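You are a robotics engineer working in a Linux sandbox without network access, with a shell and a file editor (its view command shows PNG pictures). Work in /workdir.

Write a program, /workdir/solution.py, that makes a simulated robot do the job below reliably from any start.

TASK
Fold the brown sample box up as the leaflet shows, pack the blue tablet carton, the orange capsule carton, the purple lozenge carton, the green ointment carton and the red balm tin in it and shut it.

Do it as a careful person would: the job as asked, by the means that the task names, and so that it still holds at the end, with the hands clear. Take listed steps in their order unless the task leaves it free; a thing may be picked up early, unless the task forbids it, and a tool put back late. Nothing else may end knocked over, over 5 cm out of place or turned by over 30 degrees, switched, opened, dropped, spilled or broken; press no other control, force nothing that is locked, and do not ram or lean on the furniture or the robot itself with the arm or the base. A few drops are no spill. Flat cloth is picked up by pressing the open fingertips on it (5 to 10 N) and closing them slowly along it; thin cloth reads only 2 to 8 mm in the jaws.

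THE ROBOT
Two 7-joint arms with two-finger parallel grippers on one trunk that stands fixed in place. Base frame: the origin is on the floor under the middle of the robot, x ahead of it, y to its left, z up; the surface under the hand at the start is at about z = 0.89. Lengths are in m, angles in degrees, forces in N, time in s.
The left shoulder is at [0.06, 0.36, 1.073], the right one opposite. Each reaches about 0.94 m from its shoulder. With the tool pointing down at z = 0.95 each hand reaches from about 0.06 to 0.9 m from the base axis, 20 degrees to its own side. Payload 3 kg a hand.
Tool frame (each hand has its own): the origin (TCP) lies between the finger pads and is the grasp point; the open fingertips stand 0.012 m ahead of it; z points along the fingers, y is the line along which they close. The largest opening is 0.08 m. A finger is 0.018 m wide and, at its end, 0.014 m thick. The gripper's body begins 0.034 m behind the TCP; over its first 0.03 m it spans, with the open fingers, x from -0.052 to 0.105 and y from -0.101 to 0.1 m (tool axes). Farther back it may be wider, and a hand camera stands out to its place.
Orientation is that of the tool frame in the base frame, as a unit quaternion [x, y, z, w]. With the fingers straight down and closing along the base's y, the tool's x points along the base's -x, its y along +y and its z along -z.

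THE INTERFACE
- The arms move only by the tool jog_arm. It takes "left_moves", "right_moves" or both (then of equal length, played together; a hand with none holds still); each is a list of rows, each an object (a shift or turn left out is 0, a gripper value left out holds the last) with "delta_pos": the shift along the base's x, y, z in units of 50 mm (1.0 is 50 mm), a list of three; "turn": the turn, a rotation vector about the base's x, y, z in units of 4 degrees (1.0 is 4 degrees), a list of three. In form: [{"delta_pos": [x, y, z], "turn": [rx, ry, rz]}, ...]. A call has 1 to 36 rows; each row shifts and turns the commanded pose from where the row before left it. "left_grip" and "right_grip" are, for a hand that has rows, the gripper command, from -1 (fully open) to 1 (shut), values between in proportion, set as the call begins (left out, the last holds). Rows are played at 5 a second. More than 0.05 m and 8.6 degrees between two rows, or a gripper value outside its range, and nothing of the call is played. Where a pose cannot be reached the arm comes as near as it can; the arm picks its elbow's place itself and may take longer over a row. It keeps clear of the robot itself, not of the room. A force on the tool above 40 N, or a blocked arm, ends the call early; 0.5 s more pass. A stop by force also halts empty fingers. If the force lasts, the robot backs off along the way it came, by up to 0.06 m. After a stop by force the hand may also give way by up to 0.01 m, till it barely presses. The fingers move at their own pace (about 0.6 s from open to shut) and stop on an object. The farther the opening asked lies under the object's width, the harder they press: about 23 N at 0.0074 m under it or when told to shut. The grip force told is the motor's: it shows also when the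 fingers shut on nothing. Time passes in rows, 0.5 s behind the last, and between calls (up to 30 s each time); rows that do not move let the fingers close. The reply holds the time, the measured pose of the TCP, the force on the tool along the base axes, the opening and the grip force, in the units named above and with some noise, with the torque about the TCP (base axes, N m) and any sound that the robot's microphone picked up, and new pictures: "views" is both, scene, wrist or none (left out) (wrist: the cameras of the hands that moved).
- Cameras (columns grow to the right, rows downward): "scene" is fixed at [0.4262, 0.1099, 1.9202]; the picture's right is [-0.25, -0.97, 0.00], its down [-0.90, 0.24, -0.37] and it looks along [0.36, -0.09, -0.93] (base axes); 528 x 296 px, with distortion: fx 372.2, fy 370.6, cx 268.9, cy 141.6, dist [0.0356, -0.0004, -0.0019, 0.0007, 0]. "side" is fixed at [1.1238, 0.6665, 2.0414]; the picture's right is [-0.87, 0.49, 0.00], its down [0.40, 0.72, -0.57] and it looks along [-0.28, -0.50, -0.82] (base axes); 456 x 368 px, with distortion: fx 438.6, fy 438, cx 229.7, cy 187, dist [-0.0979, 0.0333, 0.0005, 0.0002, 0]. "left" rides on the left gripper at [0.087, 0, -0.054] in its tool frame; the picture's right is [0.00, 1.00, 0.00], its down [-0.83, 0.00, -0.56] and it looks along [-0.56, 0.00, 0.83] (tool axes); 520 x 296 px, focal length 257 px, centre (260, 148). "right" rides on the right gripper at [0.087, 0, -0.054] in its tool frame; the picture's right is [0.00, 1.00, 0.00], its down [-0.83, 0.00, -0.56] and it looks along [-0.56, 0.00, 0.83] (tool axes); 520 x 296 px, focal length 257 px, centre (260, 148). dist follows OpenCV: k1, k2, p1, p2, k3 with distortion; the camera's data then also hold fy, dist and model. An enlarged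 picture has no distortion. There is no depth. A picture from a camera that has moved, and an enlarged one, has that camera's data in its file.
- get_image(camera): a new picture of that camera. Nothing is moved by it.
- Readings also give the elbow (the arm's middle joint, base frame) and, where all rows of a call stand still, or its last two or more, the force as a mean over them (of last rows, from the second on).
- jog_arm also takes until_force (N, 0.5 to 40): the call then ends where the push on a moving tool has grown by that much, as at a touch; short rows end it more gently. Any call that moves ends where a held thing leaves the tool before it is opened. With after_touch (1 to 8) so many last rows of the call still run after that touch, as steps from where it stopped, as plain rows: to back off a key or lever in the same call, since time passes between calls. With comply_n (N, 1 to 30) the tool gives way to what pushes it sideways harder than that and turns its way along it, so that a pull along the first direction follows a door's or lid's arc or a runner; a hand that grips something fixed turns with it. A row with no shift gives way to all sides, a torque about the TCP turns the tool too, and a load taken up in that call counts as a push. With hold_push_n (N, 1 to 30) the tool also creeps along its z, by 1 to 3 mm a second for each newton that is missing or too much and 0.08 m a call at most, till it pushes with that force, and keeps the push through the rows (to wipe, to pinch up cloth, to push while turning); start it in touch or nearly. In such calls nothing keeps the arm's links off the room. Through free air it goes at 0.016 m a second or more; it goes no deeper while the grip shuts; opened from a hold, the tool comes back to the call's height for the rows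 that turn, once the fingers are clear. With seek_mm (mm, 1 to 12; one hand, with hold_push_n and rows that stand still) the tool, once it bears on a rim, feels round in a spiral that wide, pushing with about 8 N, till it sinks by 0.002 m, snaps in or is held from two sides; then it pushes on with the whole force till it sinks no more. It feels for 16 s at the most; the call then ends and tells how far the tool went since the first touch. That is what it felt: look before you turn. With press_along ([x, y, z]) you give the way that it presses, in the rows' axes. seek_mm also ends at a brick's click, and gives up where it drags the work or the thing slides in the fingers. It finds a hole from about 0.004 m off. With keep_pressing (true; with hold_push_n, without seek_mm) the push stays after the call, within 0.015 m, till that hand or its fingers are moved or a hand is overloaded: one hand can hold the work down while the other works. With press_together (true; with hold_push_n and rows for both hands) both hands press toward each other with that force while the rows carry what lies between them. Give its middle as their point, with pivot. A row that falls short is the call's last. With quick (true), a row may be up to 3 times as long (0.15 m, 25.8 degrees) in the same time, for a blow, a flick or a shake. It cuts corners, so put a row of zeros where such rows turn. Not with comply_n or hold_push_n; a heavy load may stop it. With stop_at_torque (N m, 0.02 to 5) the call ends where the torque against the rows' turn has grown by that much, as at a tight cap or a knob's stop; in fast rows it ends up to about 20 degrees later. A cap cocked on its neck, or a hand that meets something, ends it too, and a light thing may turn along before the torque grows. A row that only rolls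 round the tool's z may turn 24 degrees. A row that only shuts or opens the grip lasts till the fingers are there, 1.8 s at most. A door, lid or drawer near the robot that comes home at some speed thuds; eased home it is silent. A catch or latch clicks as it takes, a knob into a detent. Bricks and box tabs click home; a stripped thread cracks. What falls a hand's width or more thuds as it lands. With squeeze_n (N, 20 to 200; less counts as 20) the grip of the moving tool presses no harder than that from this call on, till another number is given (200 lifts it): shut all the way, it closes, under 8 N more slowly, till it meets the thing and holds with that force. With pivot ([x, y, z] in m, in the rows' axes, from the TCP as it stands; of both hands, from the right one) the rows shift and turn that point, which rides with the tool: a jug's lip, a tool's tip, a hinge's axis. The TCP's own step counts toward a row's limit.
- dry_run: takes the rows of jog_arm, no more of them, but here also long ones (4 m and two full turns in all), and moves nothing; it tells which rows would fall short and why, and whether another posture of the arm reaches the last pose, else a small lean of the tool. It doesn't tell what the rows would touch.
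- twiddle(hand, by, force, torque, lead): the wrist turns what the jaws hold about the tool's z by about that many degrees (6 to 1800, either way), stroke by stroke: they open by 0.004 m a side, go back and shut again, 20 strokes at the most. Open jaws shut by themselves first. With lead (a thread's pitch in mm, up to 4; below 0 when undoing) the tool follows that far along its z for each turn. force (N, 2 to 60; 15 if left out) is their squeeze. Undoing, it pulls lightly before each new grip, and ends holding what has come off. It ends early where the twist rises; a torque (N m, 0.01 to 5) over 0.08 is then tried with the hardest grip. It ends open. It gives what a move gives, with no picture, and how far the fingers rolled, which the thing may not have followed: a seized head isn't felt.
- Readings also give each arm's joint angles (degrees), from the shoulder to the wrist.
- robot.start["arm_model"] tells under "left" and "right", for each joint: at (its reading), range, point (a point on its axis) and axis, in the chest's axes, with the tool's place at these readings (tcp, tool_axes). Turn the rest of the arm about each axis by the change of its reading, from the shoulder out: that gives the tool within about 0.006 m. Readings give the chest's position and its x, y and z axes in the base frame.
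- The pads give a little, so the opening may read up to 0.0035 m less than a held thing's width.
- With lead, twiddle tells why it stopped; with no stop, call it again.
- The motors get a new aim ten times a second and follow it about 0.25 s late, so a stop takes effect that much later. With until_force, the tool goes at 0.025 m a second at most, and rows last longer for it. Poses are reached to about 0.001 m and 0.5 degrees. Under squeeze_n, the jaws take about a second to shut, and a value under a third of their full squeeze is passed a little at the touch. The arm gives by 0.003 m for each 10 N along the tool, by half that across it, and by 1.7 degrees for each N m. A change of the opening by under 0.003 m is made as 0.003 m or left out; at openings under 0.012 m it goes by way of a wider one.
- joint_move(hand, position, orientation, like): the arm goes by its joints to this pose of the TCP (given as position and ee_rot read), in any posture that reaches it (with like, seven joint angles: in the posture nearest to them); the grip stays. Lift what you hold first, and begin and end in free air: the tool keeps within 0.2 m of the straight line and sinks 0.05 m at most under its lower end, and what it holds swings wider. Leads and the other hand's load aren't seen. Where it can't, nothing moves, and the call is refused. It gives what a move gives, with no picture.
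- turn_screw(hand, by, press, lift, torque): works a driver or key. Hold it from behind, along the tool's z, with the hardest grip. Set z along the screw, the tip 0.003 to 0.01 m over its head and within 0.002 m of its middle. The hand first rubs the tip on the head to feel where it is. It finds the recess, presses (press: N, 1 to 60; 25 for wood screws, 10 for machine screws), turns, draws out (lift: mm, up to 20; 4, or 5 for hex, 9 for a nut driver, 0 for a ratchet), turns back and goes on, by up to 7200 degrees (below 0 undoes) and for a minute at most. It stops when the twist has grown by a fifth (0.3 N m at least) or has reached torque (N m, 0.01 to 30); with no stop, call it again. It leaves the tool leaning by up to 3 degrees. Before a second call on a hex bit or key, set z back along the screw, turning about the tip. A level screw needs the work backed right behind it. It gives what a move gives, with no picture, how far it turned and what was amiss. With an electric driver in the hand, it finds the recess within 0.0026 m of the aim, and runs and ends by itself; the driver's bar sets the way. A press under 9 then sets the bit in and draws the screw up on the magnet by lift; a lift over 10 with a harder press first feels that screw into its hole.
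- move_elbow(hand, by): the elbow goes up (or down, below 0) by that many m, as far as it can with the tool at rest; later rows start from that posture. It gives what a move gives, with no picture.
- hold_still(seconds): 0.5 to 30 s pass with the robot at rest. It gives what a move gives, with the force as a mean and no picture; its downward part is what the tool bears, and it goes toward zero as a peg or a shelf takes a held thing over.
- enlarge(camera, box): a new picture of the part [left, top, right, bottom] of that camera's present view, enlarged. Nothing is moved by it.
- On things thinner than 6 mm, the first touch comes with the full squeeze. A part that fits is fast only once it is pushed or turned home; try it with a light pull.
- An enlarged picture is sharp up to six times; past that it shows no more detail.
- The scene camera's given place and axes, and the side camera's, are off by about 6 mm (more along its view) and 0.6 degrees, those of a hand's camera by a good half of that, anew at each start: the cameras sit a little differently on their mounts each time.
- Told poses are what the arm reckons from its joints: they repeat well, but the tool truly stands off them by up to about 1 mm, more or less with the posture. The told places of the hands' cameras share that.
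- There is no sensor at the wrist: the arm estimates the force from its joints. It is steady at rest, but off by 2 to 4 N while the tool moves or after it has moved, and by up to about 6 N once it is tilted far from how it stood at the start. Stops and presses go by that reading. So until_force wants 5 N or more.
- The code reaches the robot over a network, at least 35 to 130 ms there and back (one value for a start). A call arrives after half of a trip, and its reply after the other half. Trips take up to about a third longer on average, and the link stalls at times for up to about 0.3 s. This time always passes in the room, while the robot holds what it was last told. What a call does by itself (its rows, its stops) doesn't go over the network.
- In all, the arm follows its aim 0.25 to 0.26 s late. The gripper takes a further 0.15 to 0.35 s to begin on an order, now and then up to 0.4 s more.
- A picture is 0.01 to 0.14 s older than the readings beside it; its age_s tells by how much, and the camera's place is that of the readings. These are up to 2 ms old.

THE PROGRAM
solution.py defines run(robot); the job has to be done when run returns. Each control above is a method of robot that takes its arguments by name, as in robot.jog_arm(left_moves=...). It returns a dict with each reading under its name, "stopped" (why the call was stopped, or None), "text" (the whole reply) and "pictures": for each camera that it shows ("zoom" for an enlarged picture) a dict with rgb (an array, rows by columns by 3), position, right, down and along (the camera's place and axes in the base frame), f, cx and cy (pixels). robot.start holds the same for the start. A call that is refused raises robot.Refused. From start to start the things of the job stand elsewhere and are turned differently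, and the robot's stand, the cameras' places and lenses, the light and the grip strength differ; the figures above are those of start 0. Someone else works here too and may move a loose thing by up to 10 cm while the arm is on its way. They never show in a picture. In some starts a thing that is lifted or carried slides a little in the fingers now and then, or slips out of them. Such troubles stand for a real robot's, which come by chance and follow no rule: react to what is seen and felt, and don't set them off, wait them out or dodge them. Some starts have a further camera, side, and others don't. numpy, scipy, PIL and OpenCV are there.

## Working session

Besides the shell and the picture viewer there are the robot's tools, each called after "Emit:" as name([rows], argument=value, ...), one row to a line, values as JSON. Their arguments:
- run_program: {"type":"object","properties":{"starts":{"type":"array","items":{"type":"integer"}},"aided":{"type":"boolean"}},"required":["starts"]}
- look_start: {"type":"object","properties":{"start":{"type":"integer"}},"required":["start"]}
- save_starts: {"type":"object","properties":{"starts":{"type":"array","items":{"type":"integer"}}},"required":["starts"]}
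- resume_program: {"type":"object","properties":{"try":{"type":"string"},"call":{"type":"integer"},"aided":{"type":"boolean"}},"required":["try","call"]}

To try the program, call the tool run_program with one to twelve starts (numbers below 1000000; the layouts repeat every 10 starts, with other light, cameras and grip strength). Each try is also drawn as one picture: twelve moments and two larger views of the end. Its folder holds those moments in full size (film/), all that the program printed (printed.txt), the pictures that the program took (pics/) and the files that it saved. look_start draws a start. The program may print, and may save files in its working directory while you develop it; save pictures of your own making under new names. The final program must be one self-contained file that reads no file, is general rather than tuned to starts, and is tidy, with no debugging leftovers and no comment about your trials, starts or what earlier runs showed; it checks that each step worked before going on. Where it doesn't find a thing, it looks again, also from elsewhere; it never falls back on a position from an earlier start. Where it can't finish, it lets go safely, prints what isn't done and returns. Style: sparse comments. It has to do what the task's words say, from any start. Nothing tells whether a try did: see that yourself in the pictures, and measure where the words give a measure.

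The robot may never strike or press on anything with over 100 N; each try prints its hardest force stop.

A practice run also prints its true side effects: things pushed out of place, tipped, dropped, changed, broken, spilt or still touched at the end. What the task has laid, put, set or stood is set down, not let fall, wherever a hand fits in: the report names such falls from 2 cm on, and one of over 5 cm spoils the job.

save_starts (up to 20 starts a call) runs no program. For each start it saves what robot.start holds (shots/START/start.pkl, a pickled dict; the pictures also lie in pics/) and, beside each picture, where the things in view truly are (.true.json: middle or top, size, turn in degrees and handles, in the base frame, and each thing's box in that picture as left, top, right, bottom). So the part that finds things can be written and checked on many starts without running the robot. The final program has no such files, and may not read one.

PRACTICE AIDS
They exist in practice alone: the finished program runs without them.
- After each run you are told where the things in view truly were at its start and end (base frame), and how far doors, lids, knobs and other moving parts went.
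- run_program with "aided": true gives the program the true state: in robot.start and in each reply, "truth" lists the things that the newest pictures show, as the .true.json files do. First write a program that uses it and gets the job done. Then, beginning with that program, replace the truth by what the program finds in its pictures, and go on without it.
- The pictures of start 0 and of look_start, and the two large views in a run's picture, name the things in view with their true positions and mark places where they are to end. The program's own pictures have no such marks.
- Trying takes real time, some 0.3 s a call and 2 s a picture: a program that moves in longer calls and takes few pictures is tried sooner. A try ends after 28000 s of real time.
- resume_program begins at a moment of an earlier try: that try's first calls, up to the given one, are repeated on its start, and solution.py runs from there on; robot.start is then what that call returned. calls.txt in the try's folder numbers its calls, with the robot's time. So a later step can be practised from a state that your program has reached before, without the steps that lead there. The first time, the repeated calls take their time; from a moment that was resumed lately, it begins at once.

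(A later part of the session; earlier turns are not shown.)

```bash
cd /workdir; cat src/10_rig.py src/20_sight.py
```

```text
"""Fold the sample box, pack the five samples and shut it.

Box frame (mm): origin on the table under the middle of the base, v toward the
lid, u along the lid's hinge (away from the robot), w up.
"""
import itertools
import re

import cv2
import numpy as np
from scipy import ndimage, optimize
from scipy.spatial.transform import Rotation

TABLE = 0.89
HANDS = ('left', 'right')
SIDE = {'left': 1, 'right': -1}
U, V, W = np.eye(3)


class Trouble(Exception):
    pass


class Slipped(Trouble):
    pass


def sin(a):
    return np.sin(np.radians(a))


def cos(a):
    return np.cos(np.radians(a))


def unit(v):
    v = np.asarray(v, float)
    return v / np.linalg.norm(v)


def turn(axis, angle):
    return Rotation.from_rotvec(unit(axis) * np.radians(angle)).as_matrix()


def aim(z, x):
    """Tool axes with the fingers along z and the camera toward x."""
    z = unit(z)
    x = unit(x - z * (z @ x))
    return np.column_stack([x, np.cross(z, x), z])


def other(hand):
    return 'left' if hand == 'right' else 'right'


class Place:
    """A frame that lies on the table."""

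    def __init__(self, x, y, yaw):
        self.origin = np.array([x, y, TABLE])
        self.yaw = yaw
        self.axes = turn(W, yaw)

    def point(self, p):
        return self.origin + np.asarray(p, float) @ self.axes.T / 1000

    def local(self, p):
        return (np.asarray(p) - self.origin) @ self.axes * 1000

    def near(self, place, distance, angle):
        return np.linalg.norm(place.origin - self.origin) * 1000 < distance and abs(place.yaw - self.yaw) < angle

    def tip(self, p, R):
        """The tool pose that puts the middle of the fingertips at p."""
        return self.point(p - 12 * R[:, 2]), self.axes @ R


class Rig:
    """The two arms, moved along lists of poses."""

    def __init__(self, robot):
        self.robot = robot
        self.state = robot.start
        self.clicks = 0
        self.goal = {h: self.pose(h) for h in HANDS}

    def pose(self, hand):
        return (np.array(self.state[hand + '_position']),
                Rotation.from_quat(self.state[hand + '_ee_rot']).as_matrix())

    def force(self, hand):
        return np.array(self.state[hand + '_contact_force'])

    def opening(self, hand):
        return self.state[hand + '_opening'] * 1000

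    def stretch(self, hand, pose):
        """How far the wrist is from the shoulder at that pose; 0.719 is the most."""
        p, R = pose
        start = self.robot.start
        arm = (p - 0.207 * R[:, 2] - start['chest position'] - start['arm_model'][hand]['point'][0]) @ R
        return np.hypot(np.hypot(*arm[:2]) - 0.088, arm[2])

    def steps(self, hand, path, step, swing):
        p, R = self.goal[hand]
        poses = []
        for q, Q in path:
            spin = Rotation.from_matrix(Q @ R.T).as_rotvec()
            n = int(np.ceil(max(np.linalg.norm(q - p) * 1000 / step, np.degrees(np.linalg.norm(spin)) / swing, 1e-6)))
            poses += [(p + (q - p) * f, Rotation.from_rotvec(spin * f).as_matrix() @ R)
                      for f in np.arange(1, n + 1) / n]
            p, R = q, Q
        return poses

    def rows(self, hand, poses):
        return [{'delta_pos': ((q - p) / 0.05).tolist(),
                 'turn': (Rotation.from_matrix(Q @ R.T).as_rotvec(degrees=True) / 4).tolist()}
                for (p, R), (q, Q) in zip([self.goal[hand]] + poses, poses)]

    def go(self, paths, grips=None, step=40, swing=8, holding=False, **options):
        """Play the paths together. Openings and steps are in mm. Tells whether a touch ended it."""
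        for h, gap in (grips or {}).items():
            options[h + '_grip'] = float(np.clip(1 - gap / 40, -1, 1))
        todo = {h: self.steps(h, path, step, swing) for h, path in paths.items()}
        while any(todo.values()):
            count = min(36, max(map(len, todo.values())))
            part = {h: (poses + paths[h][-1:] * count)[:count] for h, poses in todo.items()}
            self.state = self.robot.jog_arm(**{h + '_moves': self.rows(h, p) for h, p in part.items()}, **options)
            self.clicks += ' '.join(re.findall(r'heard:.*', self.state['text'])).count('click')
            stopped = self.state['stopped']
            if not stopped:
                self.goal.update({h: p[-1] for h, p in part.items()})
                todo = {h: poses[count:] for h, poses in todo.items()}
                continue
            self.sync(*HANDS)
            if 'as was asked' in stopped:
                return True
            if 'left the tool' not in stopped:
                raise Trouble(stopped)
            if holding:
                raise Slipped(stopped)
            row = re.search(r'row (\d+)', stopped)
            done = int(row.group(1)) - 1 if row else count - 1
            todo = {h: self.steps(h, poses[done:] or paths[h][-1:], step, swing) for h, poses in todo.items()}
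        return False

    def move(self, hand, path, gap=None, **options):
        return self.go({hand: path}, None if gap is None else {hand: gap}, **options)

    def grip(self, hand, gap, force=200):
        self.move(hand, [self.goal[hand]], gap, squeeze_n=force)
        return self.opening(hand)

    def wait(self, seconds):
        self.state = self.robot.hold_still(seconds=seconds)

    def straighten(self, hand):
        """The elbow drifts as the wrist turns; bring it back without changing the tool's pose."""
        if abs(self.state[hand + '_joint angles'][0]) > 20:
            self.state = self.robot.joint_move(hand=hand, position=self.state[hand + '_position'],
                                               orientation=self.state[hand + '_ee_rot'], like=[0, 5, -5, 114, 59, 80, 61])
            self.sync(hand)

    def sync(self, *hands):
        self.goal.update({h: self.pose(h) for h in hands})

    def shifted(self, hand, by):
        p, R = self.goal[hand]
        return p + np.asarray(by) / 1000, R

    def route(self, hand, pose, clear):
        """Up to the height `clear`, across, and down; the wrist turns the way that its joint allows."""
        def split(R):
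            axis = np.cross(-W, R[:, 2])
            lean = axis / max(np.linalg.norm(axis), 1e-9) * np.arccos(np.clip(-R[2, 2], -1, 1))
            x = Rotation.from_rotvec(-lean).apply(R[:, 0])
            return lean, (np.degrees(np.arctan2(-SIDE[hand] * x[1], x[0])) - 65) % 360 + 65

        (p, R), (q, Q) = self.goal[hand], pose
        (lean0, twist0), (lean1, twist1) = split(R), split(Q)
        a = np.array([*p[:2], max(p[2], TABLE + clear / 1000)])
        b = np.array([*q[:2], max(q[2], TABLE + clear / 1000)])
        n = int(max(np.linalg.norm(b - a) / 0.038,
                    (abs(twist1 - twist0) + np.degrees(np.linalg.norm(lean1 - lean0))) / 7.8)) + 1
        path = [(a, R)]
        for f in np.linspace(0, 1, n + 1)[1:]:
            twist = twist0 + (twist1 - twist0) * f
            upright = aim(-W, np.array([cos(twist), -SIDE[hand] * sin(twist), 0]))
            path.append((a + (b - a) * f, Rotation.from_rotvec(lean0 + (lean1 - lean0) * f).as_matrix() @ upright))
        return path + [pose]

    def travel(self, poses, grips=None, clear=100):
        """Through free air, at one height or at one for each hand. Tells whether they got there."""
        self.go({h: self.route(h, pose, clear[h] if isinstance(clear, dict) else clear) for h, pose in poses.items()}, grips)
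        self.sync(*poses)
        return all(np.linalg.norm(self.goal[h][0] - p) < 0.006 for h, (p, _) in poses.items())



# ------------------------------------------------------------------ pictures

# Middle hue, its tolerance and the least saturation.
COLOURS = {'brown': (35, 19, 0.14), 'blue': (220, 20, 0.10), 'orange': (23, 8.5, 0.19),
           'purple': (265, 22, 0.09), 'green': (138, 35, 0.08), 'red': (3, 12, 0.17)}


def contours(mask, gap):
    mask = cv2.morphologyEx(mask.astype(np.uint8), cv2.MORPH_CLOSE, cv2.getStructuringElement(cv2.MORPH_ELLIPSE, (gap, gap)))
    return cv2.findContours(mask, cv2.RETR_EXTERNAL, cv2.CHAIN_APPROX_NONE)[0]


def solid(mask):
    return cv2.drawContours(np.zeros(mask.shape, np.uint8), contours(mask, 9), -1, 1, -1)


def edge_distance(mask):
    """Pixels to the mask's edge, below 0 inside."""
    return cv2.distanceTransform(1 - mask, cv2.DIST_L2, 5) - cv2.distanceTransform(mask, cv2.DIST_L2, 5) + mask - 0.5


def read(image, pixels, outside=0):
    return ndimage.map_coordinates(image, pixels.T[::-1], order=1, cval=outside, output=float)


def prism(outline, low, high, first=0):
    """Corners and faces (top, bottom, then the sides) of an upright prism."""
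    outline = np.array(outline, float)
    if cv2.contourArea(outline.astype(np.float32), True) < 0:
        outline = outline[::-1]
    n = len(outline)
    corners = np.array([[*p, w] for w in (high, low) for p in outline])
    faces = [range(n), range(2 * n - 1, n - 1, -1)] + [(i, i + n, (i + 1) % n + n, (i + 1) % n) for i in range(n)]
    return corners, [np.array(face) + first for face in faces]


class Camera:
    """A hand's camera, with its white balance and the error of its mount (mm and degrees)."""

    def __init__(self):
        self.white = None
        self.error = np.zeros(6)

    def balanced(self, rgb):
        if self.white is None:
            pixels = rgb[::3, ::3].reshape(-1, 3) + 1.0
            pixels = pixels[pixels.sum(1) > 0.5 * np.percentile(pixels.sum(1), 90)]
            tint = pixels / pixels.mean(1, keepdims=True)
            warmth = tint[:, 0] - tint[:, 2]
            self.white = np.median(tint[warmth < np.percentile(warmth, 10) + 0.1], 0)
        return (rgb / self.white / 255).astype(np.float32)


class View:
    """A picture from a hand's camera, at twice its size."""

    def __init__(self, camera, picture, opening):
        self.camera = camera
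        self.position = np.array(picture['position'])
        self.axes = np.column_stack([picture[k] for k in ('right', 'down', 'along')])
        self.f, self.centre = 2 * picture['f'], 2 * np.array([picture['cx'], picture['cy']]) - 0.5
        self.image = cv2.GaussianBlur(cv2.resize(camera.balanced(picture['rgb']), None, fx=2, fy=2), (0, 0), 1.2)
        self.hue, saturation, self.value = cv2.split(cv2.cvtColor(self.image, cv2.COLOR_RGB2HSV))
        self.saturation = saturation * self.value / (self.value + 0.15)
        rows, columns = np.indices(self.hue.shape)
        self.valid = np.zeros(self.hue.shape, np.uint8)
        self.valid[6:-6, 6:-6] = ((rows < 420) | (abs(columns - self.centre[0]) < 2.3 * opening - 28))[6:-6, 6:-6]

    def mask(self, colour, strictness=1):
        hue, tolerance, least = COLOURS[colour]
        return solid((abs((self.hue - hue + 180) % 360 - 180) < tolerance) & (self.saturation > least * strictness))

    def frame(self, error=None):
        error = self.camera.error if error is None else error
        return self.position + self.axes @ error[:3] / 1000, self.axes @ Rotation.from_rotvec(error[3:], degrees=True).as_matrix()

    def project(self, points, error=None):
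        position, axes = self.frame(error)
        d = (points - position) @ axes
        return self.centre + self.f * d[:, :2] / np.maximum(d[:, 2:], 0.01)

    def on_plane(self, pixels, height):
        position, axes = self.frame()
        rays = np.column_stack([(pixels - self.centre) / self.f, np.ones(len(pixels))]) @ axes.T
        return position + rays * (TABLE + height / 1000 - position[2]) / np.minimum(rays[:, 2:], -0.05)


def facing(faces, pixels):
    return [face for face in faces if cv2.contourArea(pixels[face].astype(np.float32), True) < 0]


def draw(faces, pixels, shape):
    mask = np.zeros(shape, np.uint8)
    for face in facing(faces, pixels):
        cv2.fillPoly(mask, [np.round(pixels[face] * 8).astype(np.int32)], 1, shift=3)
    return solid(mask)


def outline(faces, pixels, view):
    """Points on the model's silhouette, as weights of its corners, and how far off its edge each is."""
    edges = np.array(sorted({tuple(sorted(edge)) for face in facing(faces, pixels) for edge in zip(face, np.roll(face, 1))}))
    counts = np.minimum(np.linalg.norm(pixels[edges[:, 0]] - pixels[edges[:, 1]], axis=1) // 8, 150).astype(int)
    a, b = np.repeat(edges, counts, 0).T
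    f = np.concatenate([(np.arange(n) + 0.5) / n for n in counts])
    points = pixels[a] + (pixels[b] - pixels[a]) * f[:, None]
    depth = read(edge_distance(draw(faces, pixels, view.valid.shape)), points)
    keep = np.flatnonzero((depth > -2) & (read(view.valid, points) > 0.99))
    weights = np.zeros((len(keep), len(pixels)))
    weights[range(len(keep)), a[keep]] = 1 - f[keep]
    weights[range(len(keep)), b[keep]] = f[keep]
    return weights, depth[keep]


def fit(views, masks, faces, project, guess, spread, scales=(24, 16, 10, 6, 4, 3, 2, 2)):
    """Lay a model's silhouette on the masks' edges. Gives its parameters and the misses in pixels."""
    distances = [edge_distance(mask) for mask in masks]
    guess, spread = np.append(guess, 0.0), np.append(spread, 1.0)
    free, p = np.flatnonzero(spread), guess.copy()

    def misses(q):
        return np.concatenate([read(distance, weights @ pixels, 99) - depth - q[-1] for distance, pixels, (weights, depth)
                               in zip(distances, project(q[:-1]), outlines)])

    for scale in scales:
        outlines = [outline(faces, pixels, view) for view, pixels in zip(views, project(p[:-1]))]
        for _ in range(2):
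            miss = misses(p)
            steps = np.diag(spread)[free] * 0.02
            slope = np.array([misses(p + step) - miss for step in steps]) / 0.02
            weight = 0.25 / (1 + (miss / scale) ** 2) ** 2 * (abs(slope).max(0, initial=0) < 1000)
            p[free] -= spread[free] * np.linalg.solve((slope * weight) @ slope.T + np.eye(len(free)),
                                                      (slope * weight) @ miss + (p - guess)[free] / spread[free])
    return p[:-1], misses(p)


def agreement(miss):
    return np.sum(abs(miss) < 3) / max(len(miss), 20)


# ------------------------------------------------------------------ the box

HALF_U, HALF_V, WALL = 96.5, 74.0, 47.0


def blank():
    """Each panel's parent, its outward direction and distance to its hinge, and its outline when flat."""
    def mirrored(*half):
        return list(half) + [(-u, v) for u, v in half[::-1]]

    panels = {'base': (None, V, 0, mirrored((96.5, -74), (96.5, 74))),
              'front': ('base', -V, 74, mirrored((96.5, -74), (96.5, -121))),
              'top': ('front', -V, 121, mirrored((94.3, -121), (94.3, -128))),
              'inner': ('top', -V, 128, mirrored((92, -128), (92, -172), (69, -172), (67, -175), (36, -175), (34, -172))),
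              'back': ('base', V, 74, mirrored((96.5, 74), (96.5, 121))),
              'lid': ('back', V, 121, mirrored((92.9, 121), (92.9, 259))),
              'flap': ('lid', V, 259, mirrored((87.4, 259), (75.4, 298)))}
    side = (96.5, -70.5), (143, -70.5), (143, 70.5), (96.5, 70.5)
    wing = (92, 125), (104, 132), (115, 142.7), (125, 158.8), (130.8, 170.6), (130.8, 237.3), (92, 252.8)
    for s, name in ((-1, 'near'), (1, 'far')):
        panels[name + ' side'] = 'base', s * U, 96.5, [(s * u, v) for u, v in side]
        panels[name + ' wing'] = 'lid', s * U, 92, [(s * u, v) for u, v in wing]
        for e, end, tip in ((-1, 'front', 129.7), (1, 'back', 125)):
            ear = (99, 70.5), (141.2, 70.5), (141.2, tip - 19.7), (131.4, tip), (99, tip)
            panels[f'{name} {end} ear'] = name + ' side', e * V, 70.5, [(s * u, e * v) for u, v in ear]
    return panels


class Box(Place):
    """Where the box lies and how far each panel is folded."""

    PANELS = blank()
    FLAT, FACES = {}, []
    for name, panel in PANELS.items():
        FLAT[name], faces = prism(panel[3], 0, 3, sum(map(len, FLAT.values())))
        FACES += faces

    def __init__(self, x, y, yaw, angles=()):
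        super().__init__(x, y, yaw)
        self.angles = {**dict.fromkeys(self.PANELS, 0.0), **dict(angles)}

    def at(self, place):
        return Box(*place.origin[:2], place.yaw, self.angles)

    def holds(self, place):
        return all(abs(self.local(place.origin)[:2]) < (HALF_U, HALF_V))

    def corners(self):
        frames = {None: (np.eye(3), np.zeros(3))}
        for name, (parent, out, distance, _) in self.PANELS.items():
            R, shift = frames[parent]
            tilt = np.outer(W, out) - np.outer(out, W)
            Q = np.eye(3) + sin(self.angles[name]) * tilt + (1 - cos(self.angles[name])) * tilt @ tilt
            hinge = distance * out + 1.5 * W
            frames[name] = R @ Q, shift + R @ (hinge - Q @ hinge)
        return self.point(np.vstack([flat @ frames[name][0].T + frames[name][1] for name, flat in self.FLAT.items()]))

    def searched(self, views, reach=0.14):
        """The best match on a coarse map of the table, within reach of this place."""
        cell, half, n = 0.005, 66, 66 + int(reach / 0.005)
        grid = np.array([(x, y, 0) for y in range(-n, n + 1) for x in range(-n, n + 1)]) * cell + self.origin
        maps = [read((2.0 * view.mask('brown') - 1) * view.valid, view.project(grid)).reshape(2 * n + 1, -1).astype(np.float32)
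                for view in views]
        found = []
        for yaw in self.yaw + np.arange(-44, 45, 4):
            corners, score = Box(*self.origin[:2], yaw, self.angles).corners(), 0
            for view, seen in zip(views, maps):
                shadow = (view.on_plane(view.project(corners), 0) - self.origin)[:, :2] / cell + half
                stencil = np.zeros((2 * half + 1,) * 2, np.float32)
                for face in self.FACES:
                    cv2.fillPoly(stencil, [np.round(shadow[face]).astype(np.int32)], 1)
                score = score + cv2.matchTemplate(seen, stencil, cv2.TM_CCORR)
            _, best, _, where = cv2.minMaxLoc(score)
            found.append((best, *(self.origin[:2] + (np.array(where) - n + half) * cell), yaw))
        return Box(*max(found)[1:], self.angles)

    def fitted(self, views, hinges=(), cameras=()):
        """The place, those hinges and those cameras' errors, refined. Also gives the share of the edge that agrees."""
        def unpack(p):
            return Box(*p[:3], {**self.angles, **dict(zip(hinges, p[3:]))}), dict(zip(cameras, p[3 + len(hinges):].reshape(-1, 6)))

        def project(p):
            box, errors = unpack(p)
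            corners = box.corners()
            return [view.project(corners, errors.get(view.camera)) for view in views]

        p, miss = fit(views, [view.mask('brown') for view in views], self.FACES, project,
                      [*self.origin[:2], self.yaw, *(self.angles[name] for name in hinges)] + [0] * 6 * len(cameras),
                      [0.02, 0.02, 5] + [4] * len(hinges) + [3, 3, 5, 0.4, 0.4, 0.4] * len(cameras))
        box, errors = unpack(p)
        for camera, error in errors.items():
            camera.error = error
        return box, agreement(miss)

    def scanned(self, views, hinge):
        """With that hinge at the angle that explains the pictures best, or left as it is if they don't tell."""
        masks = [view.mask('brown') for view in views]

        def wrong(box):
            corners = box.corners()
            return sum(np.count_nonzero((draw(self.FACES, view.project(corners), mask.shape) ^ mask) & view.valid)
                       for view, mask in zip(views, masks))

        others = [Box(*self.origin[:2], self.yaw, {**self.angles, hinge: angle}) for angle in range(0, 121, 8)]
        return min([self] + others, key=lambda box: wrong(box) + 150 * (box is not self))

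    def overhang(self, view):
        """For points along the expected silhouette, how many mm of card lie beyond them."""
        corners = self.corners()
        pixels = view.project(corners)
        weights, _ = outline(self.FACES, pixels, view)
        depth = (weights @ corners - view.position) @ view.axes[:, 2]
        return -read(edge_distance(view.mask('brown')), weights @ pixels) * depth * 1000 / view.f
```

```bash
cd /workdir; cat src/30_samples.py src/40_look.py
```

```text
# ------------------------------------------------------------------ the samples

SMALL = 16, 10, 6, 4, 3, 2


class Sample:
    """It is held `grasp` from its middle, lowered at the first spot, set down at the second, pushed to the third."""

    def __init__(self, name, size, hand, grasp, slack, *spots):
        self.name, self.size, self.hand, self.grasp, self.slack = name, np.array(size, float), hand, grasp, slack
        self.spots = [np.array([*spot, 3.0]) for spot in spots]
        self.colour, self.round = name.split()[0], size[0] == size[1]
        self.place, self.level, self.seen = None, 4.0, False
        a, b, height = self.size / (2, 2, 1)
        if self.round:
            self.corners, self.faces = prism([(a * cos(t), b * sin(t)) for t in range(0, 360, 20)], 0, height)
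        else:
            # Only a band of a carton's top is coloured.
            corners, faces = prism([(-a, -b), (a, -b), (a, b), (-a, b)], 0, height)
            self.corners = np.vstack([corners, [(-a, -0.2 * b, height), (a, -0.2 * b, height)]])
            self.faces = [np.array([8, 9, 2, 3])] + faces[3:]

    def patches(self, view, mask):
        """Middle and direction of each patch of its colour that is about its size."""
        length, width, height = self.size
        pieces = [contour[:, 0] for contour in contours(mask, 31) if len(contour) > 25]
        pieces = sorted(pieces, key=len)[-5:]
        # Glare may cut a patch in two.
        for pixels in pieces + [np.vstack(pair) for pair in itertools.combinations(pieces, 2)]:
            points = view.on_plane(pixels, self.level + (0 if self.round else height - 2))[:, :2] * 1000
            middle, sides, yaw = cv2.minAreaRect(points.astype(np.float32))
            if len(pixels) > 50 and 0.6 * length < max(sides) < length + 45 and 8 < min(sides) < width + 35:
                if self.round:
                    away = unit(middle - view.position[:2] * 1000)
                    middle = middle + away * (width / 2 + min((points - middle) @ away))
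                yield *np.divide(middle, 1000), yaw + 90 * (sides[0] < sides[1])

    def lettering(self, view, place):
        """How plainly dark print shows where the white stripe should be."""
        length, width, height = self.size
        line = [(u, v * width, self.level + height) for v in (-0.34, -0.3, -0.26) for u in np.linspace(-0.2, 0.2, 40) * length]
        pixels = view.project(place.point(line))
        value = read(view.value * (view.saturation < 0.12), pixels).reshape(3, -1)
        return np.mean(ndimage.grey_closing(value, (1, 13)) - value) / view.value.mean() * np.mean(value > 0) ** 2

    def centred(self, view, place):
        """Moved along its length to where both ends of the top lie on steps in colour."""
        length, width, height = self.size
        along = np.arange(-length / 2 - 14, length / 2 + 14.1, 0.5)
        steps = 0
        for v in (-0.45, -0.16, -0.04, 0.45):
            pixels = view.project(place.point([(u, v * width, self.level + height) for u in along]))
            colours = np.array([read(channel, pixels, np.nan) for channel in cv2.split(view.image)])
            steps = steps + np.linalg.norm(ndimage.gaussian_filter1d(np.log(colours + 0.1), 1.6, order=1), axis=0) ** 0.7
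        both = steps[:57] * steps[-57:]
        shift = 0 if np.isnan(both[18:39]).any() else np.nanargmax(both) / 2 - 14
        return Place(*place.point(shift * U)[:2], place.yaw)

    def label(self, view, place):
        """How plainly a pale disc in a red rim shows near that place, and where."""
        u, v = np.mgrid[-44:44.1:0.5, -44:44.1:0.5]
        pixels = view.project(place.point(np.column_stack([u.ravel(), v.ravel(), np.full(u.size, self.level + self.size[2])])))
        red, green, _ = (read(channel, pixels).reshape(u.shape) for channel in cv2.split(view.image))
        redness = np.clip((red - green) / (red + green + 0.1), 0, 0.25).astype(np.float32)
        radius = np.hypot(u, v)[40:-40, 40:-40] / self.size[0] * 2
        rim, disc = abs(radius - 0.96) < 0.04, abs(radius - 0.82) < 0.06
        match = cv2.matchTemplate(redness, (rim / rim.sum() - disc / disc.sum()).astype(np.float32), cv2.TM_CCORR)
        _, best, _, (j, i) = cv2.minMaxLoc(match)
        return best, Place(*place.point([i / 2 - 20, j / 2 - 20, 0])[:2], place.yaw)

    def sightings(self, view):
        """A score, about 1 at best, and a place for each way that it might lie."""
        def project(p):
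            return [view.project(Place(*p).point(self.corners + self.level * W))]

        handy = 30 if self.hand == 'left' else -90
        for mask in (view.mask(self.colour), view.mask(self.colour, 2.3)):
            for x, y, yaw in self.patches(view, mask):
                if self.round:
                    p, miss = fit([view], [mask], self.faces, project, [x, y, self.place.yaw if self.place else handy], [0.01, 0.01, 0], SMALL)
                    contrast, place = self.label(view, Place(*p))
                    yield 0.2 + 0.5 * agreement(miss / 2) + 5 * contrast, place if contrast > 0.04 else Place(*p)
                    continue
                # Sides that lie in shadow are missing from the mask.
                for faces, turned in itertools.product((self.faces, self.faces[:1]), (yaw, yaw + 180)):
                    p, miss = fit([view], [mask], faces, project, [x, y, turned], [0.01, 0.01, 10], SMALL)
                    place = self.centred(view, Place(*p))
                    yield (agreement(miss) + 3 * min(self.lettering(view, place), 0.1) - 0.2,
                           Place(*place.origin[:2], (place.yaw - handy + 90) % 180 + handy - 90))


def samples():
    return [Sample('blue tablet carton', (72, 42, 19), 'right', 0, (5, 6), (-36, 18), (-42, 18), (-62, 30)),
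            Sample('orange capsule carton', (72, 42, 19), 'right', 0, (5, 6), (36, 18), (42, 18), (62, 30)),
            Sample('purple lozenge carton', (66, 38, 18), 'left', 22, (6, 7), (6, 1), (20, 1), (20, 32)),
            Sample('green ointment carton', (95, 27, 20), 'left', 30, (8, 17), (-20, 8), (-22, 8), (-22, 8)),
            Sample('red balm tin', (47, 47, 19), 'right', 0, (20, 6), (38, -36), (38, -33), (38, -33))]


# ------------------------------------------------------------------ looking

TRIES = 4
SHIFTS = 0 * U, 0 * U, 40 * U + 70 * V, -20 * U - 70 * V
FARTHEST = {'left': 1.1, 'right': 0.92}
SEARCH = {'left': [(0.93, 0.22), (0.75, 0.48), (0.78, 0.2), (0.8, 0.0), (0.93, 0.4)],
          'right': [(0.73, -0.32), (0.66, -0.3), (0.7, -0.05), (0.85, -0.25), (0.72, -0.5)]}


def leaning(hand, lean, camera=1):
    """Fingers tilted toward the box from the hand's own side, closing along u, camera on top (1) or below (-1)."""
    return aim(-SIDE[hand] * sin(lean) * V - cos(lean) * W, -SIDE[hand] * camera * V)


class Looking:
    """Keeps track of the box and the samples with the hands' cameras."""

    def __init__(self, robot):
        self.rig = Rig(robot)
        self.cameras = {hand: Camera() for hand in HANDS}
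        self.box = Box(0.68, 0, 0)
        self.views = []

    def view(self, hand):
        return View(self.cameras[hand], self.rig.robot.get_image(camera=hand)['pictures'][hand], self.rig.opening(hand))

    def views_from(self, poses):
        self.rig.travel(poses, dict.fromkeys(poses, 80), self.clearance(160))
        return [self.view(hand) for hand in poses]

    def clearance(self, least=100):
        """Heights to travel at; only the left hand has the lid in its way."""
        return {'left': max((self.box.corners()[:, 2].max() - TABLE) * 1000 + 55, least), 'right': least}

    def settle(self, box, hinges):
        folded = [name for name, angle in box.angles.items() if angle > 0 or name in hinges]
        for _ in range(2 if hinges else 1):
            for hinge in hinges:
                box = box.scanned(self.views, hinge)
            box, agreed = box.fitted(self.views, folded)
        return agreed, box

    def survey(self, shift):
        self.views = self.views_from({h: (np.minimum(self.box.point(shift + [0, 62 + 260 * SIDE[h], 230]), [0.74, 1, 2]),
                                          leaning(h, 58)) for h in HANDS})

    def look(self, *hinges):
        """Find the box from both its ends, and how far those hinges are folded."""
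        for shift in SHIFTS:
            before = self.box
            self.survey(shift)
            agreed, box = self.settle(before, hinges)
            if agreed < 0.85:
                agreed, box = max((agreed, box), self.settle(before.searched(self.views).fitted(self.views)[0], hinges),
                                  key=lambda found: found[0])
            if agreed > 0.55:
                self.box = box
            if agreed > 0.7 and box.near(before, 60, 25):
                for hand in HANDS:
                    self.rig.straighten(hand)
                return
        raise Trouble('the box is not to be seen in any shape that I know')

    def calibrate(self):
        """Work out how the cameras sit on their mounts, from four pictures of the flat blank."""
        for shift in SHIFTS:
            self.survey(shift)
            self.box, _ = self.box.searched(self.views).fitted(self.views)
            close = self.views_from({h: (np.minimum(self.box.point([-20, 62 + 170 * SIDE[h], 170]), [0.7, 1, 2]),
                                         aim(-W, -U)) for h in HANDS})
            self.box, agreed = self.box.fitted(self.views + close, cameras=list(self.cameras.values()))
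            if agreed > 0.8:
                return
            for camera in self.cameras.values():
                camera.error = np.zeros(6)
        raise Trouble('the flat box is not to be seen')

    def confirm(self, *hands):
        beyond = np.concatenate([self.box.overhang(self.view(hand)) for hand in hands])
        if len(beyond) > 20 and (np.mean(beyond > 7) > 0.25 or np.mean(abs(beyond) < 7) < 0.15):
            raise Trouble('the box is not where it was')

    def approach(self, poses, grips, clear=100):
        if not self.rig.travel(poses, grips, clear):
            raise Trouble('the box is out of reach')
        self.confirm(*poses)

    def sight(self, item, views, where=lambda place: True):
        """Tells whether the sample shows in those views, and notes its place."""
        found = [(score, place) for view in views for score, place in item.sightings(view)
                 if score > 0.5 and where(place) and place.origin[0] < FARTHEST[item.hand]]
        if not found:
            return False
        # In the box, a neighbour's white stripe can pass for its own.
        packed = item.place and self.box.holds(item.place)
        _, place = max(found, key=lambda found: found[0] + (0.15 if packed and found[1].near(item.place, 8, 360) else 0))
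        level = 3 if self.box.holds(place) else 2 if item.place and not place.near(item.place, 25, 360) else item.level
        item.place, item.level, item.seen = place, level, True
        return True

    def find(self, item):
        for x, y in ([item.place.origin[:2]] if item.place else []) + SEARCH[item.hand]:
            pose = np.array([np.clip(x - 0.14, 0.45, 0.78), y, TABLE + 0.235]), aim(sin(10) * U - cos(10) * W, -U)
            views = self.views_from({item.hand: pose})
            if self.sight(item, views):
                return views
        raise Trouble(f'the {item.name} is not to be seen')

    def back_off(self):
        """Open what is pinched and draw both hands back the way that their fingers point."""
        rig = self.rig
        for hand in HANDS:
            for _ in range(3):
                try:
                    if rig.opening(hand) > 1.5:
                        rig.move(hand, [rig.shifted(hand, 2 * W)] * 4, rig.opening(hand) + 10)
                    if rig.goal[hand][0][2] < TABLE + 0.2:
                        rig.move(hand, [rig.shifted(hand, 4 * W - 10 * rig.goal[hand][1][:, 2]),
                                        rig.shifted(hand, 15 * W - 70 * rig.goal[hand][1][:, 2])], step=10)
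                    break
                except Trouble:
                    continue

    def repeat(self, step, done, *hinges, look=True):
        """Do the step and look, until it has worked."""
        for _ in range(TRIES):
            if done():
                return
            try:
                step()
            except Trouble as trouble:
                print('Trying again:', trouble)
                self.back_off()
            if look:
                self.look(*hinges)
        if not done():
            raise Trouble(f'it did not work in {TRIES} tries')
```

```bash
cd /workdir; cat src/50_fold.py
```

```text
# ------------------------------------------------------------------ folding

WORK = Place(0.62, 0.04, 0)
LID_WORK = Place(0.625, -0.08, 0)


def lid_axes(angle):
    """The lid's hinge, its direction and its outward normal when it has been pushed up by that angle."""
    back = min(angle * 0.92, 90)
    hinge = HALF_V * V + 1.5 * W + WALL * (cos(back) * V + sin(back) * W)
    return hinge, cos(angle) * V + sin(angle) * W, sin(angle) * V - cos(angle) * W


class Folding(Looking):
    def pressing(self, hand, pose, depth):
        """The pose pushed into the table; the arm gives outward under load, which is offset here."""
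        p, R = pose
        outward = unit([p[0] - 0.06, p[1] - 0.36 * SIDE[hand], 0])
        return p - (W * depth + outward * 0.15 * max(depth, 0)) / 1000, R

    def press(self, hand, pose_at, force):
        """Press with about that force. Gives the depth that it took."""
        rig = self.rig
        rig.move(hand, [pose_at(-6)], step=20)
        free = rig.force(hand)[2]
        rig.move(hand, [pose_at(9)], step=5)
        depth = np.clip(9 * force / max(rig.force(hand)[2] - free, 1), 9, 16)
        rig.move(hand, [pose_at(depth)], step=5)
        return depth

    def hold(self, spot, hand, pose, gap):
        """Bring the hand to its pose and pin the card down with the other one's fingertips."""
        helper, (u, v, R) = other(hand), spot

        def pinning(depth):
            return self.pressing(helper, self.box.tip(np.array([u, v, 2 + 9 * abs(R[2, 0])]), R), depth)

        waiting = np.maximum(pose[0], [-1, -1, TABLE + 0.1]), pose[1]
        self.approach({hand: waiting, helper: pinning(-40)}, {hand: gap, helper: 70})
        self.press(helper, pinning, 25)
        self.rig.move(hand, [pose])

    def let_go(self, hand):
        self.rig.move(hand, [self.rig.shifted(hand, 12 * W)], step=8)
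        self.rig.move(hand, [self.rig.shifted(hand, 25 * W - 60 * self.rig.goal[hand][1][:, 2])])

    def pinch(self, hand, thickness):
        if abs(self.rig.grip(hand, 0) - thickness) > 0.4 * thickness + 0.6:
            raise Trouble('the wall is not between the fingers')

    def release(self, hand):
        self.rig.grip(hand, 30)
        self.rig.move(hand, [self.rig.shifted(hand, 60 * W)], step=20)

    def slide(self, place):
        """Slide the box there by a wall that stands."""
        if self.box.angles['front'] > 70:
            held, thickness = (np.array([0, -70.5, 25]), aim(-W, -U)), 9.3
        else:
            held, thickness = (np.array([-HALF_U, -10, 25]), aim(-W, -V)), 2.7
        self.approach({'right': self.box.tip(held[0] + 45 * W, held[1])}, {'right': 38}, self.clearance())
        self.rig.move('right', [self.box.tip(*held)], step=20)
        self.pinch('right', thickness)
        self.rig.move('right', [place.tip(*held)], step=11, swing=2)
        self.box = self.box.at(place)
        self.release('right')

    def bring(self, place):
        self.repeat(lambda: self.slide(place), lambda: self.box.near(place, 25, 8))

    def fold_panel(self, name, hand, at, camera, over, spot):
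        """Lift a flat panel by its edge, fold it over to the angle `over` and let the crease set."""
        rig, box = self.rig, self.box
        _, out, distance, _ = box.PANELS[name]
        length = WALL if 'side' in name else 40
        hinge = out * distance + at * abs(np.cross(out, W))
        heel_at = length + 4 - 80

        def rolled(roll):
            return aim(sin(roll) * out - cos(roll) * W, camera)

        def across(roll):
            return cos(roll) * out + sin(roll) * W

        def heel(roll, gap, depth):
            mid = hinge + out * heel_at + W * (3 + max(0, 12 * sin(roll))) + across(roll) * gap / 2
            return self.pressing(hand, box.tip(mid, rolled(roll + 0.5 * (depth > 5))), depth)

        def toe(s, w, roll=-3):
            return box.tip(hinge + out * s + W * w - across(roll) * 40, rolled(roll))

        def face(angle, r):
            return np.array([r * cos(angle) + 1.5 * sin(angle), 1.5 + r * sin(angle) - 1.5 * cos(angle)])

        def span(angle):
            roll = 0
            for _ in range(12):
                d = face(angle, length) - [heel_at, 3 + max(0, 12 * sin(roll))]
                roll = np.degrees(np.arctan2(d[1], d[0])) - 0.25
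            return roll, np.linalg.norm(d)

        passes = (7, 4.2, 37), (15, 10, 82)
        if box.angles[name] > 18:
            self.hold(spot, hand, toe(length + 7, length + 12), 80)
            passes = passes[1:]
        else:
            # One finger presses inside the crease, the other grips the cut edge, and the hand rolls.
            self.hold(spot, hand, heel(-1.8, 80, -30), 80)
            press = self.press(hand, lambda depth: heel(-1.8, 80, depth), 21)
            rig.move(hand, [heel(-1.8, 74, press)], 62, squeeze_n=20)
            gap = rig.grip(hand, 62, 20) + 1
            error = (box.local(rig.pose(hand)[0]) - hinge) @ out + gap / 2 - length
            if gap < 64.5 or abs(error) > 6:
                raise Trouble(f'the edge of the {name} is not where it was seen')
            felt = hinge + out * error
            hinge, heel_at = hinge + out * (heel_at + 37 + gap / 2 - length), length - gap
            roll, gap = span(25)
            rig.move(hand, [heel(*span(a), press) for a in range(5, 26, 5)], gap - 7)
            rig.move(hand, [heel(roll, gap, 4), heel(roll, gap, -4)], step=6)
            rig.move(hand, [heel(roll, 76, -4)] * 2, 80)
            hinge = felt
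            rig.sync(hand)
        # The edge now stands clear of the table, and the pad carries it on round.
        for start, below, stop in passes:
            rig.move(hand, [toe(length + 7, 14), toe(length + 6, face(start, length)[1] - below)], step=12)
            rig.move(hand, [toe(*face(a, length) - [3, below]) for a in np.arange(start, stop + 1, 5)], step=5)
        rig.move(hand, [toe(*face(a, length - 12)) for a in np.linspace(90, over, 10)], step=5)
        rig.wait(10)
        rig.move(hand, [toe(*face(a, length - 12)) for a in np.linspace(over, 80, 6)]
                 + [toe(length / 2, length - 10), toe(length / 2, length + 25)], step=15)
        box.angles[name] = 0.61 * over - 6
        self.let_go(other(hand))

    def crease(self, name, least, *how):
        self.repeat(lambda: self.fold_panel(name, *how), lambda: self.box.angles[name] > least, name)

    def fold_sides(self):
        self.crease('near side', 70, 'right', 12, -V, 148, (25, 108, leaning('left', 25, -1)))
        self.bring(WORK)
        self.crease('far side', 70, 'left', -12, V, 148, (-25, -108, leaning('right', 25, -1)))

    def turn_ears(self, hand, ears):
        rig, box, end = self.rig, self.box, SIDE[hand]

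        def swung(ear, angle, w=22):
            side = -1 if 'near' in ear else 1
            along = cos(angle) * end * V - sin(angle) * side * U
            return box.tip(np.array([side * HALF_U, end * 70.5, w]) + 41 * along, aim(-W, along))

        ears = [ear for ear in ears if box.angles[ear] < 75]
        self.hold((0, -end * 163 + 11, leaning(other(hand), 45)), hand, swung(ears[0], 0, 80), 44)
        for ear in ears:
            start = np.clip(box.angles[ear], 0, 50)
            rig.travel({hand: swung(ear, start)}, {hand: 44 if start < 5 else 60}, clear=80)
            self.pinch(hand, 2.7)
            box.angles[ear] = max(start, 25)
            rig.move(hand, [swung(ear, a) for a in np.linspace(start, 144, 20)[1:]])
            rig.wait(10)
            if rig.opening(hand) < 1.2:
                raise Trouble(f'the {ear} slipped out')
            rig.move(hand, [swung(ear, a) for a in np.linspace(144, 85, 9)[1:]])
            rig.grip(hand, 20)
            box.angles[ear] = 85
            rig.move(hand, [rig.shifted(hand, 55 * W)], step=20)
        self.let_go(other(hand))

    def fold_ears(self):
        for hand, end in (('left', 'back'), ('right', 'front')):
            ears = f'near {end} ear', f'far {end} ear'
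            self.bring(WORK)
            self.repeat(lambda: self.turn_ears(hand, ears), lambda: min(self.box.angles[ear] for ear in ears) > 75, *ears)

    def roll_front_wall(self):
        """Tip the box to get a finger under the front wall, roll that over the ears and pinch it home."""
        rig, box = self.rig, self.box
        held = aim(-sin(20) * V - cos(20) * W, V)

        def holding(pitch, depth=0):
            R = turn(U, -pitch)
            p = R @ np.array([-HALF_U, 20 - HALF_V, 27]) + HALF_V * V
            return self.pressing('left', box.tip(p, R @ held), depth)

        def low(v):
            return box.tip(np.array([-77, v, 9]), leaning('right', 50))

        def outside(u, wall, top, inner, r):
            p, angle = np.array([u, -HALF_V, 1.5]), 0
            for bend, length in ((wall, WALL), (top, 7), (inner, r)):
                angle += bend
                p = p + length * (sin(angle) * W - cos(angle) * V)
            return p, -sin(angle) * V - cos(angle) * W

        def pushing(angle, off=0):
            past = max(angle - 90, 0)
            p, back = outside(-77, angle - past, 0.75 * past, 0.25 * past, 33)
            R = leaning('right', 50)
            return box.tip(p + back * (1.5 + off + 9 * abs(back @ R[:, 0])), R)

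        def astride(inner_pad):
            return box.tip(np.asarray(inner_pad) - 23 * V, aim(-W, -U))

        def nudging(wall, top, inner, off=0):
            p, back = outside(48, wall, top, inner, 38)
            return astride(p + back * (1.5 + off) - 14 * V)

        def propping(wall, tilt, gap, off=0):
            """The outer fingertip behind the wall, the inner one raised over its rolled edge."""
            p, back = outside(48, wall, 0, 0, -16)
            R = aim(sin(tilt) * V - cos(tilt) * W, -U)
            return box.tip(p + 3 * back - off * V + gap / 2 * (cos(tilt) * V + sin(tilt) * W), R)

        self.approach({'left': holding(0, -42), 'right': low(-200)}, {'left': 36, 'right': 0}, clear=80)
        rig.move('left', [holding(0)], step=20)
        self.pinch('left', 2.7)
        if box.angles['front'] < 25:
            rig.move('left', [holding(a) for a in (3, 6, 9)])
            rig.move('right', [low(-164)], step=10)
            rig.go({'left': [holding(a) for a in (6, 3, 0)], 'right': [pushing(a) for a in (13, 17, 22)]})
        rig.move('left', [holding(0, 8)], step=4)
        if box.angles['inner'] < 25:
            rig.move('right', [pushing(a) for a in range(25, 201, 5)])
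            box.angles.update(front=50, top=54, inner=5)
            rig.wait(6)
            rig.move('right', [pushing(a) for a in np.linspace(200, 80, 9)[1:]] + [pushing(80, 35)])
            rig.travel({'right': nudging(45, 45, 8, 12)}, {'right': 46}, clear=120)
            rig.move('right', [nudging(a, 50, 8) for a in range(45, 91, 5)], step=6)
            rig.move('right', [nudging(90, 65, 10), astride([48, -41, 52])], step=4)
        else:
            rig.travel({'right': propping(45, 35, 64, 16)}, {'right': 64}, clear=120)
            rig.move('right', [propping(a, 35, 64) for a in range(45, 91, 5)], step=6)
            rig.move('right', [propping(90, 35, 41)] * 2 + [propping(90, a, 41) for a in range(30, -1, -5)], 41)
        box.angles.update(front=51, top=56, inner=52)
        self.lock_tabs()
        box.angles.update(front=90, top=90, inner=90)
        rig.move('left', [holding(0)], step=4)
        rig.go({h: [rig.goal[h]] for h in HANDS}, dict.fromkeys(HANDS, 30), squeeze_n=200)
        rig.go({h: [rig.shifted(h, 70 * W)] for h in HANDS}, step=20)

    def lock_tabs(self):
        """Swing the inner wall down between the fingers, then push it into the slots with a light grip."""
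        rig = self.rig

        def astride(gap, w):
            return self.box.tip(np.array([48, gap / 2 - 77 + 1.5 * (gap < 12), w]), aim(-W, -U))

        rig.move('right', [astride(41, 32)], 41, step=4, squeeze_n=200)
        rig.clicks = 0
        for gap, w in ((40, 24), (36, 16), (33, 10.5), (29, 7), (23, 7)):
            rig.move('right', [astride(gap, w)] * 2, gap)
        for push in (14, 16, 18):
            rig.move('right', [astride(16, 7)] * 2, 16, squeeze_n=200)
            rig.move('right', [astride(10, 7)] * 2, 0)
            rig.grip('right', 0, 20)
            rig.move('right', [astride(10, 7 - push)] * 2, step=2)
            rig.move('right', [astride(10, 6)], step=5)
            if rig.clicks >= 2:
                return
        raise Trouble('the tabs did not click into their slots')

    def seat_front_wall(self):
        def above(depth):
            return self.pressing('right', self.box.tip(np.array([0, -64, 50]), aim(-W, -V)), depth)

        self.approach({'right': above(-20)}, {'right': 70}, clear=80)
        self.rig.move('right', [above(-4), above(15)], step=4)
        self.rig.wait(1)
        self.rig.move('right', [above(-5), above(-40)], step=10)
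        self.slide(LID_WORK)

    def fold_front_wall(self):
        self.bring(WORK)
        self.repeat(self.roll_front_wall, lambda: self.box.angles['front'] > 70, 'front')
        self.repeat(self.seat_front_wall, lambda: self.box.near(LID_WORK, 25, 8))

    def crease_lid(self):
        self.crease('flap', 40, 'left', 45, U, 100, (-60, 195, aim(U - W, U)))
        for name, u in (('near wing', 25), ('far wing', -25)):
            self.bring(LID_WORK)
            self.crease(name, 84, 'left', 223, V, 157, (u, 140, leaning('right', 25, -1)))

    def push_lid_up(self):
        """Tip the box to get a finger under the lid, and push the back wall up against the sides."""
        rig, box, u, R = self.rig, self.box, -45, leaning('left', 50)

        def holding(pitch, depth=0):
            Q = turn(U, pitch)
            return self.pressing('right', box.tip(Q @ np.array([u, 5, 25]) - 75.5 * V, Q @ aim(-W, -U)), depth)

        def low(v):
            return box.tip(np.array([u, v, 10]), R)

        def behind(angle, s):
            hinge, along, out = lid_axes(angle)
            if angle < 40:
                return box.tip(u * U + hinge + 138 * along + 1.5 * out - 9 * R[:, 0] + (138 - s) * R[:, 2], R)
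            return box.tip(u * U + hinge + s * along + out * (1.5 + 9 * abs(out @ R[:, 0])), R)

        self.approach({'right': holding(0, -45), 'left': low(305)}, {'right': 36, 'left': 0}, self.clearance())
        rig.move('right', [holding(0)], step=20)
        self.pinch('right', 9.3)
        rig.move('right', [holding(a) for a in (2, 4, 6)])
        rig.move('left', [low(254)], step=10)
        rig.go({'right': [holding(a) for a in (4, 2, 0)], 'left': [behind(a, 132) for a in (9, 11, 13)]})
        rig.move('right', [holding(0, 6)], step=3)
        rig.move('left', [behind(a, np.interp(a, (13, 45), (132, 115))) for a in range(16, 101, 3)])
        rig.wait(7)
        rig.move('left', [behind(a, 115) for a in range(96, 39, -4)])
        box.angles.update(back=40, lid=9)
        rig.move('left', [rig.shifted('left', 70 * V)])
        rig.travel({'left': (np.array([0.55, 0.4, 1.12]), leaning('left', 30))}, clear=130)
        rig.move('right', [holding(0)], step=3)
        rig.move('right', [WORK.tip(np.array([u, -70.5, 25]), aim(-W, -U))], step=10, swing=2)
        self.box = box.at(WORK)
        self.release('right')

    def raise_lid(self):
        self.bring(LID_WORK)
        self.repeat(self.push_lid_up, lambda: self.box.angles['back'] + self.box.angles['lid'] > 42, 'back', 'lid')

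    def tuck_lid_in(self):
        """The left hand cups the lid and backs the box while the right one tucks the flap in."""
        rig, box, R = self.rig, self.box, leaning('right', 62)

        def ahead(v, w):
            """The right fingertips in front of the box, with their upper edge at v, w."""
            return box.tip(np.array([0, v, w]) - 9 * R[:, 0], R)

        def pinning(depth):
            return self.pressing('right', ahead(-70.5 + 18 * cos(62), 50 + 18 * sin(62)), depth)

        def cupping(angle, back=0):
            tilt = np.interp(angle, (60, 155, 165, 180), (52, 27, 27, 17))
            forward = sin(tilt) * W - cos(tilt) * V
            hinge, along, out = lid_axes(angle)
            p = hinge + np.interp(angle, (70, 145), (115, 70)) * along
            p = p + out * (1.5 + 7 * abs(out @ forward)) - 43 * forward
            heel = (p - 36 * forward) @ V - HALF_V - 1.5
            p = p - along * np.interp(angle, (145, 155), (0, heel)) / min(along @ V, -0.5)
            return box.tip(p + back * V, aim(-sin(tilt) * V - cos(tilt) * W, -U))

        def tucking(lid, flap, give):
            hinge, along, _ = lid_axes(lid)
            _, down, out = lid_axes(lid + flap)
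            p = hinge + (138 - give) * along + 1.5 * out
            p = p + 40 * down + 11 * R[:, 0] if lid + flap < 242 else p + 29 * down
            return ahead(*p[1:])

        self.approach({'right': ahead(-110, 90), 'left': cupping(52, back=45)}, {'right': 50, 'left': 72}, clear=130)
        rig.move('right', [pinning(-20)], step=20)
        self.press('right', pinning, 15)
        rig.move('left', [cupping(a) for a in range(51, 151, 3)], step=12)
        box.angles.update(back=60, lid=35)
        rig.wait(5)
        rig.move('right', [pinning(-6)], step=4)
        rig.move('right', [ahead(-110, 78), tucking(156, 53, -20)], step=12)
        rig.move('left', [cupping(a) for a in range(152, 159, 2)])
        for flap, give in ((53, 0), (55, 4), (65, 5), (75, 5), (85, 5), (95, 5), (105, 5), (110, 5)):
            rig.move('right', [tucking(156.5, flap, give)], step=3)
        rig.go({'left': [cupping(a) for a in (160, 162, 164)],
                'right': [tucking(157.5, 110, 5), tucking(158.5, 109, 5), tucking(159.5, 108, 5)]})
        for a in (167, 170, 173):
            rig.move('left', [cupping(a)], step=2)
        for _ in range(3):
            rig.move('right', [rig.shifted('right', -5 * V)], step=2)
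        rig.move('right', [ahead(-130, 80)], step=8)
        rig.move('left', [cupping(a) for a in (177, 180)], step=3)
        rig.wait(10)
        box.angles.update(back=88, lid=92, flap=88)
        rig.grip('left', 80)
        self.let_go('left')

    def shut_lid(self):
        self.bring(WORK)
        self.repeat(self.tuck_lid_in, lambda: self.box.angles['back'] + self.box.angles['lid'] > 174, 'back', 'lid', 'flap')
```

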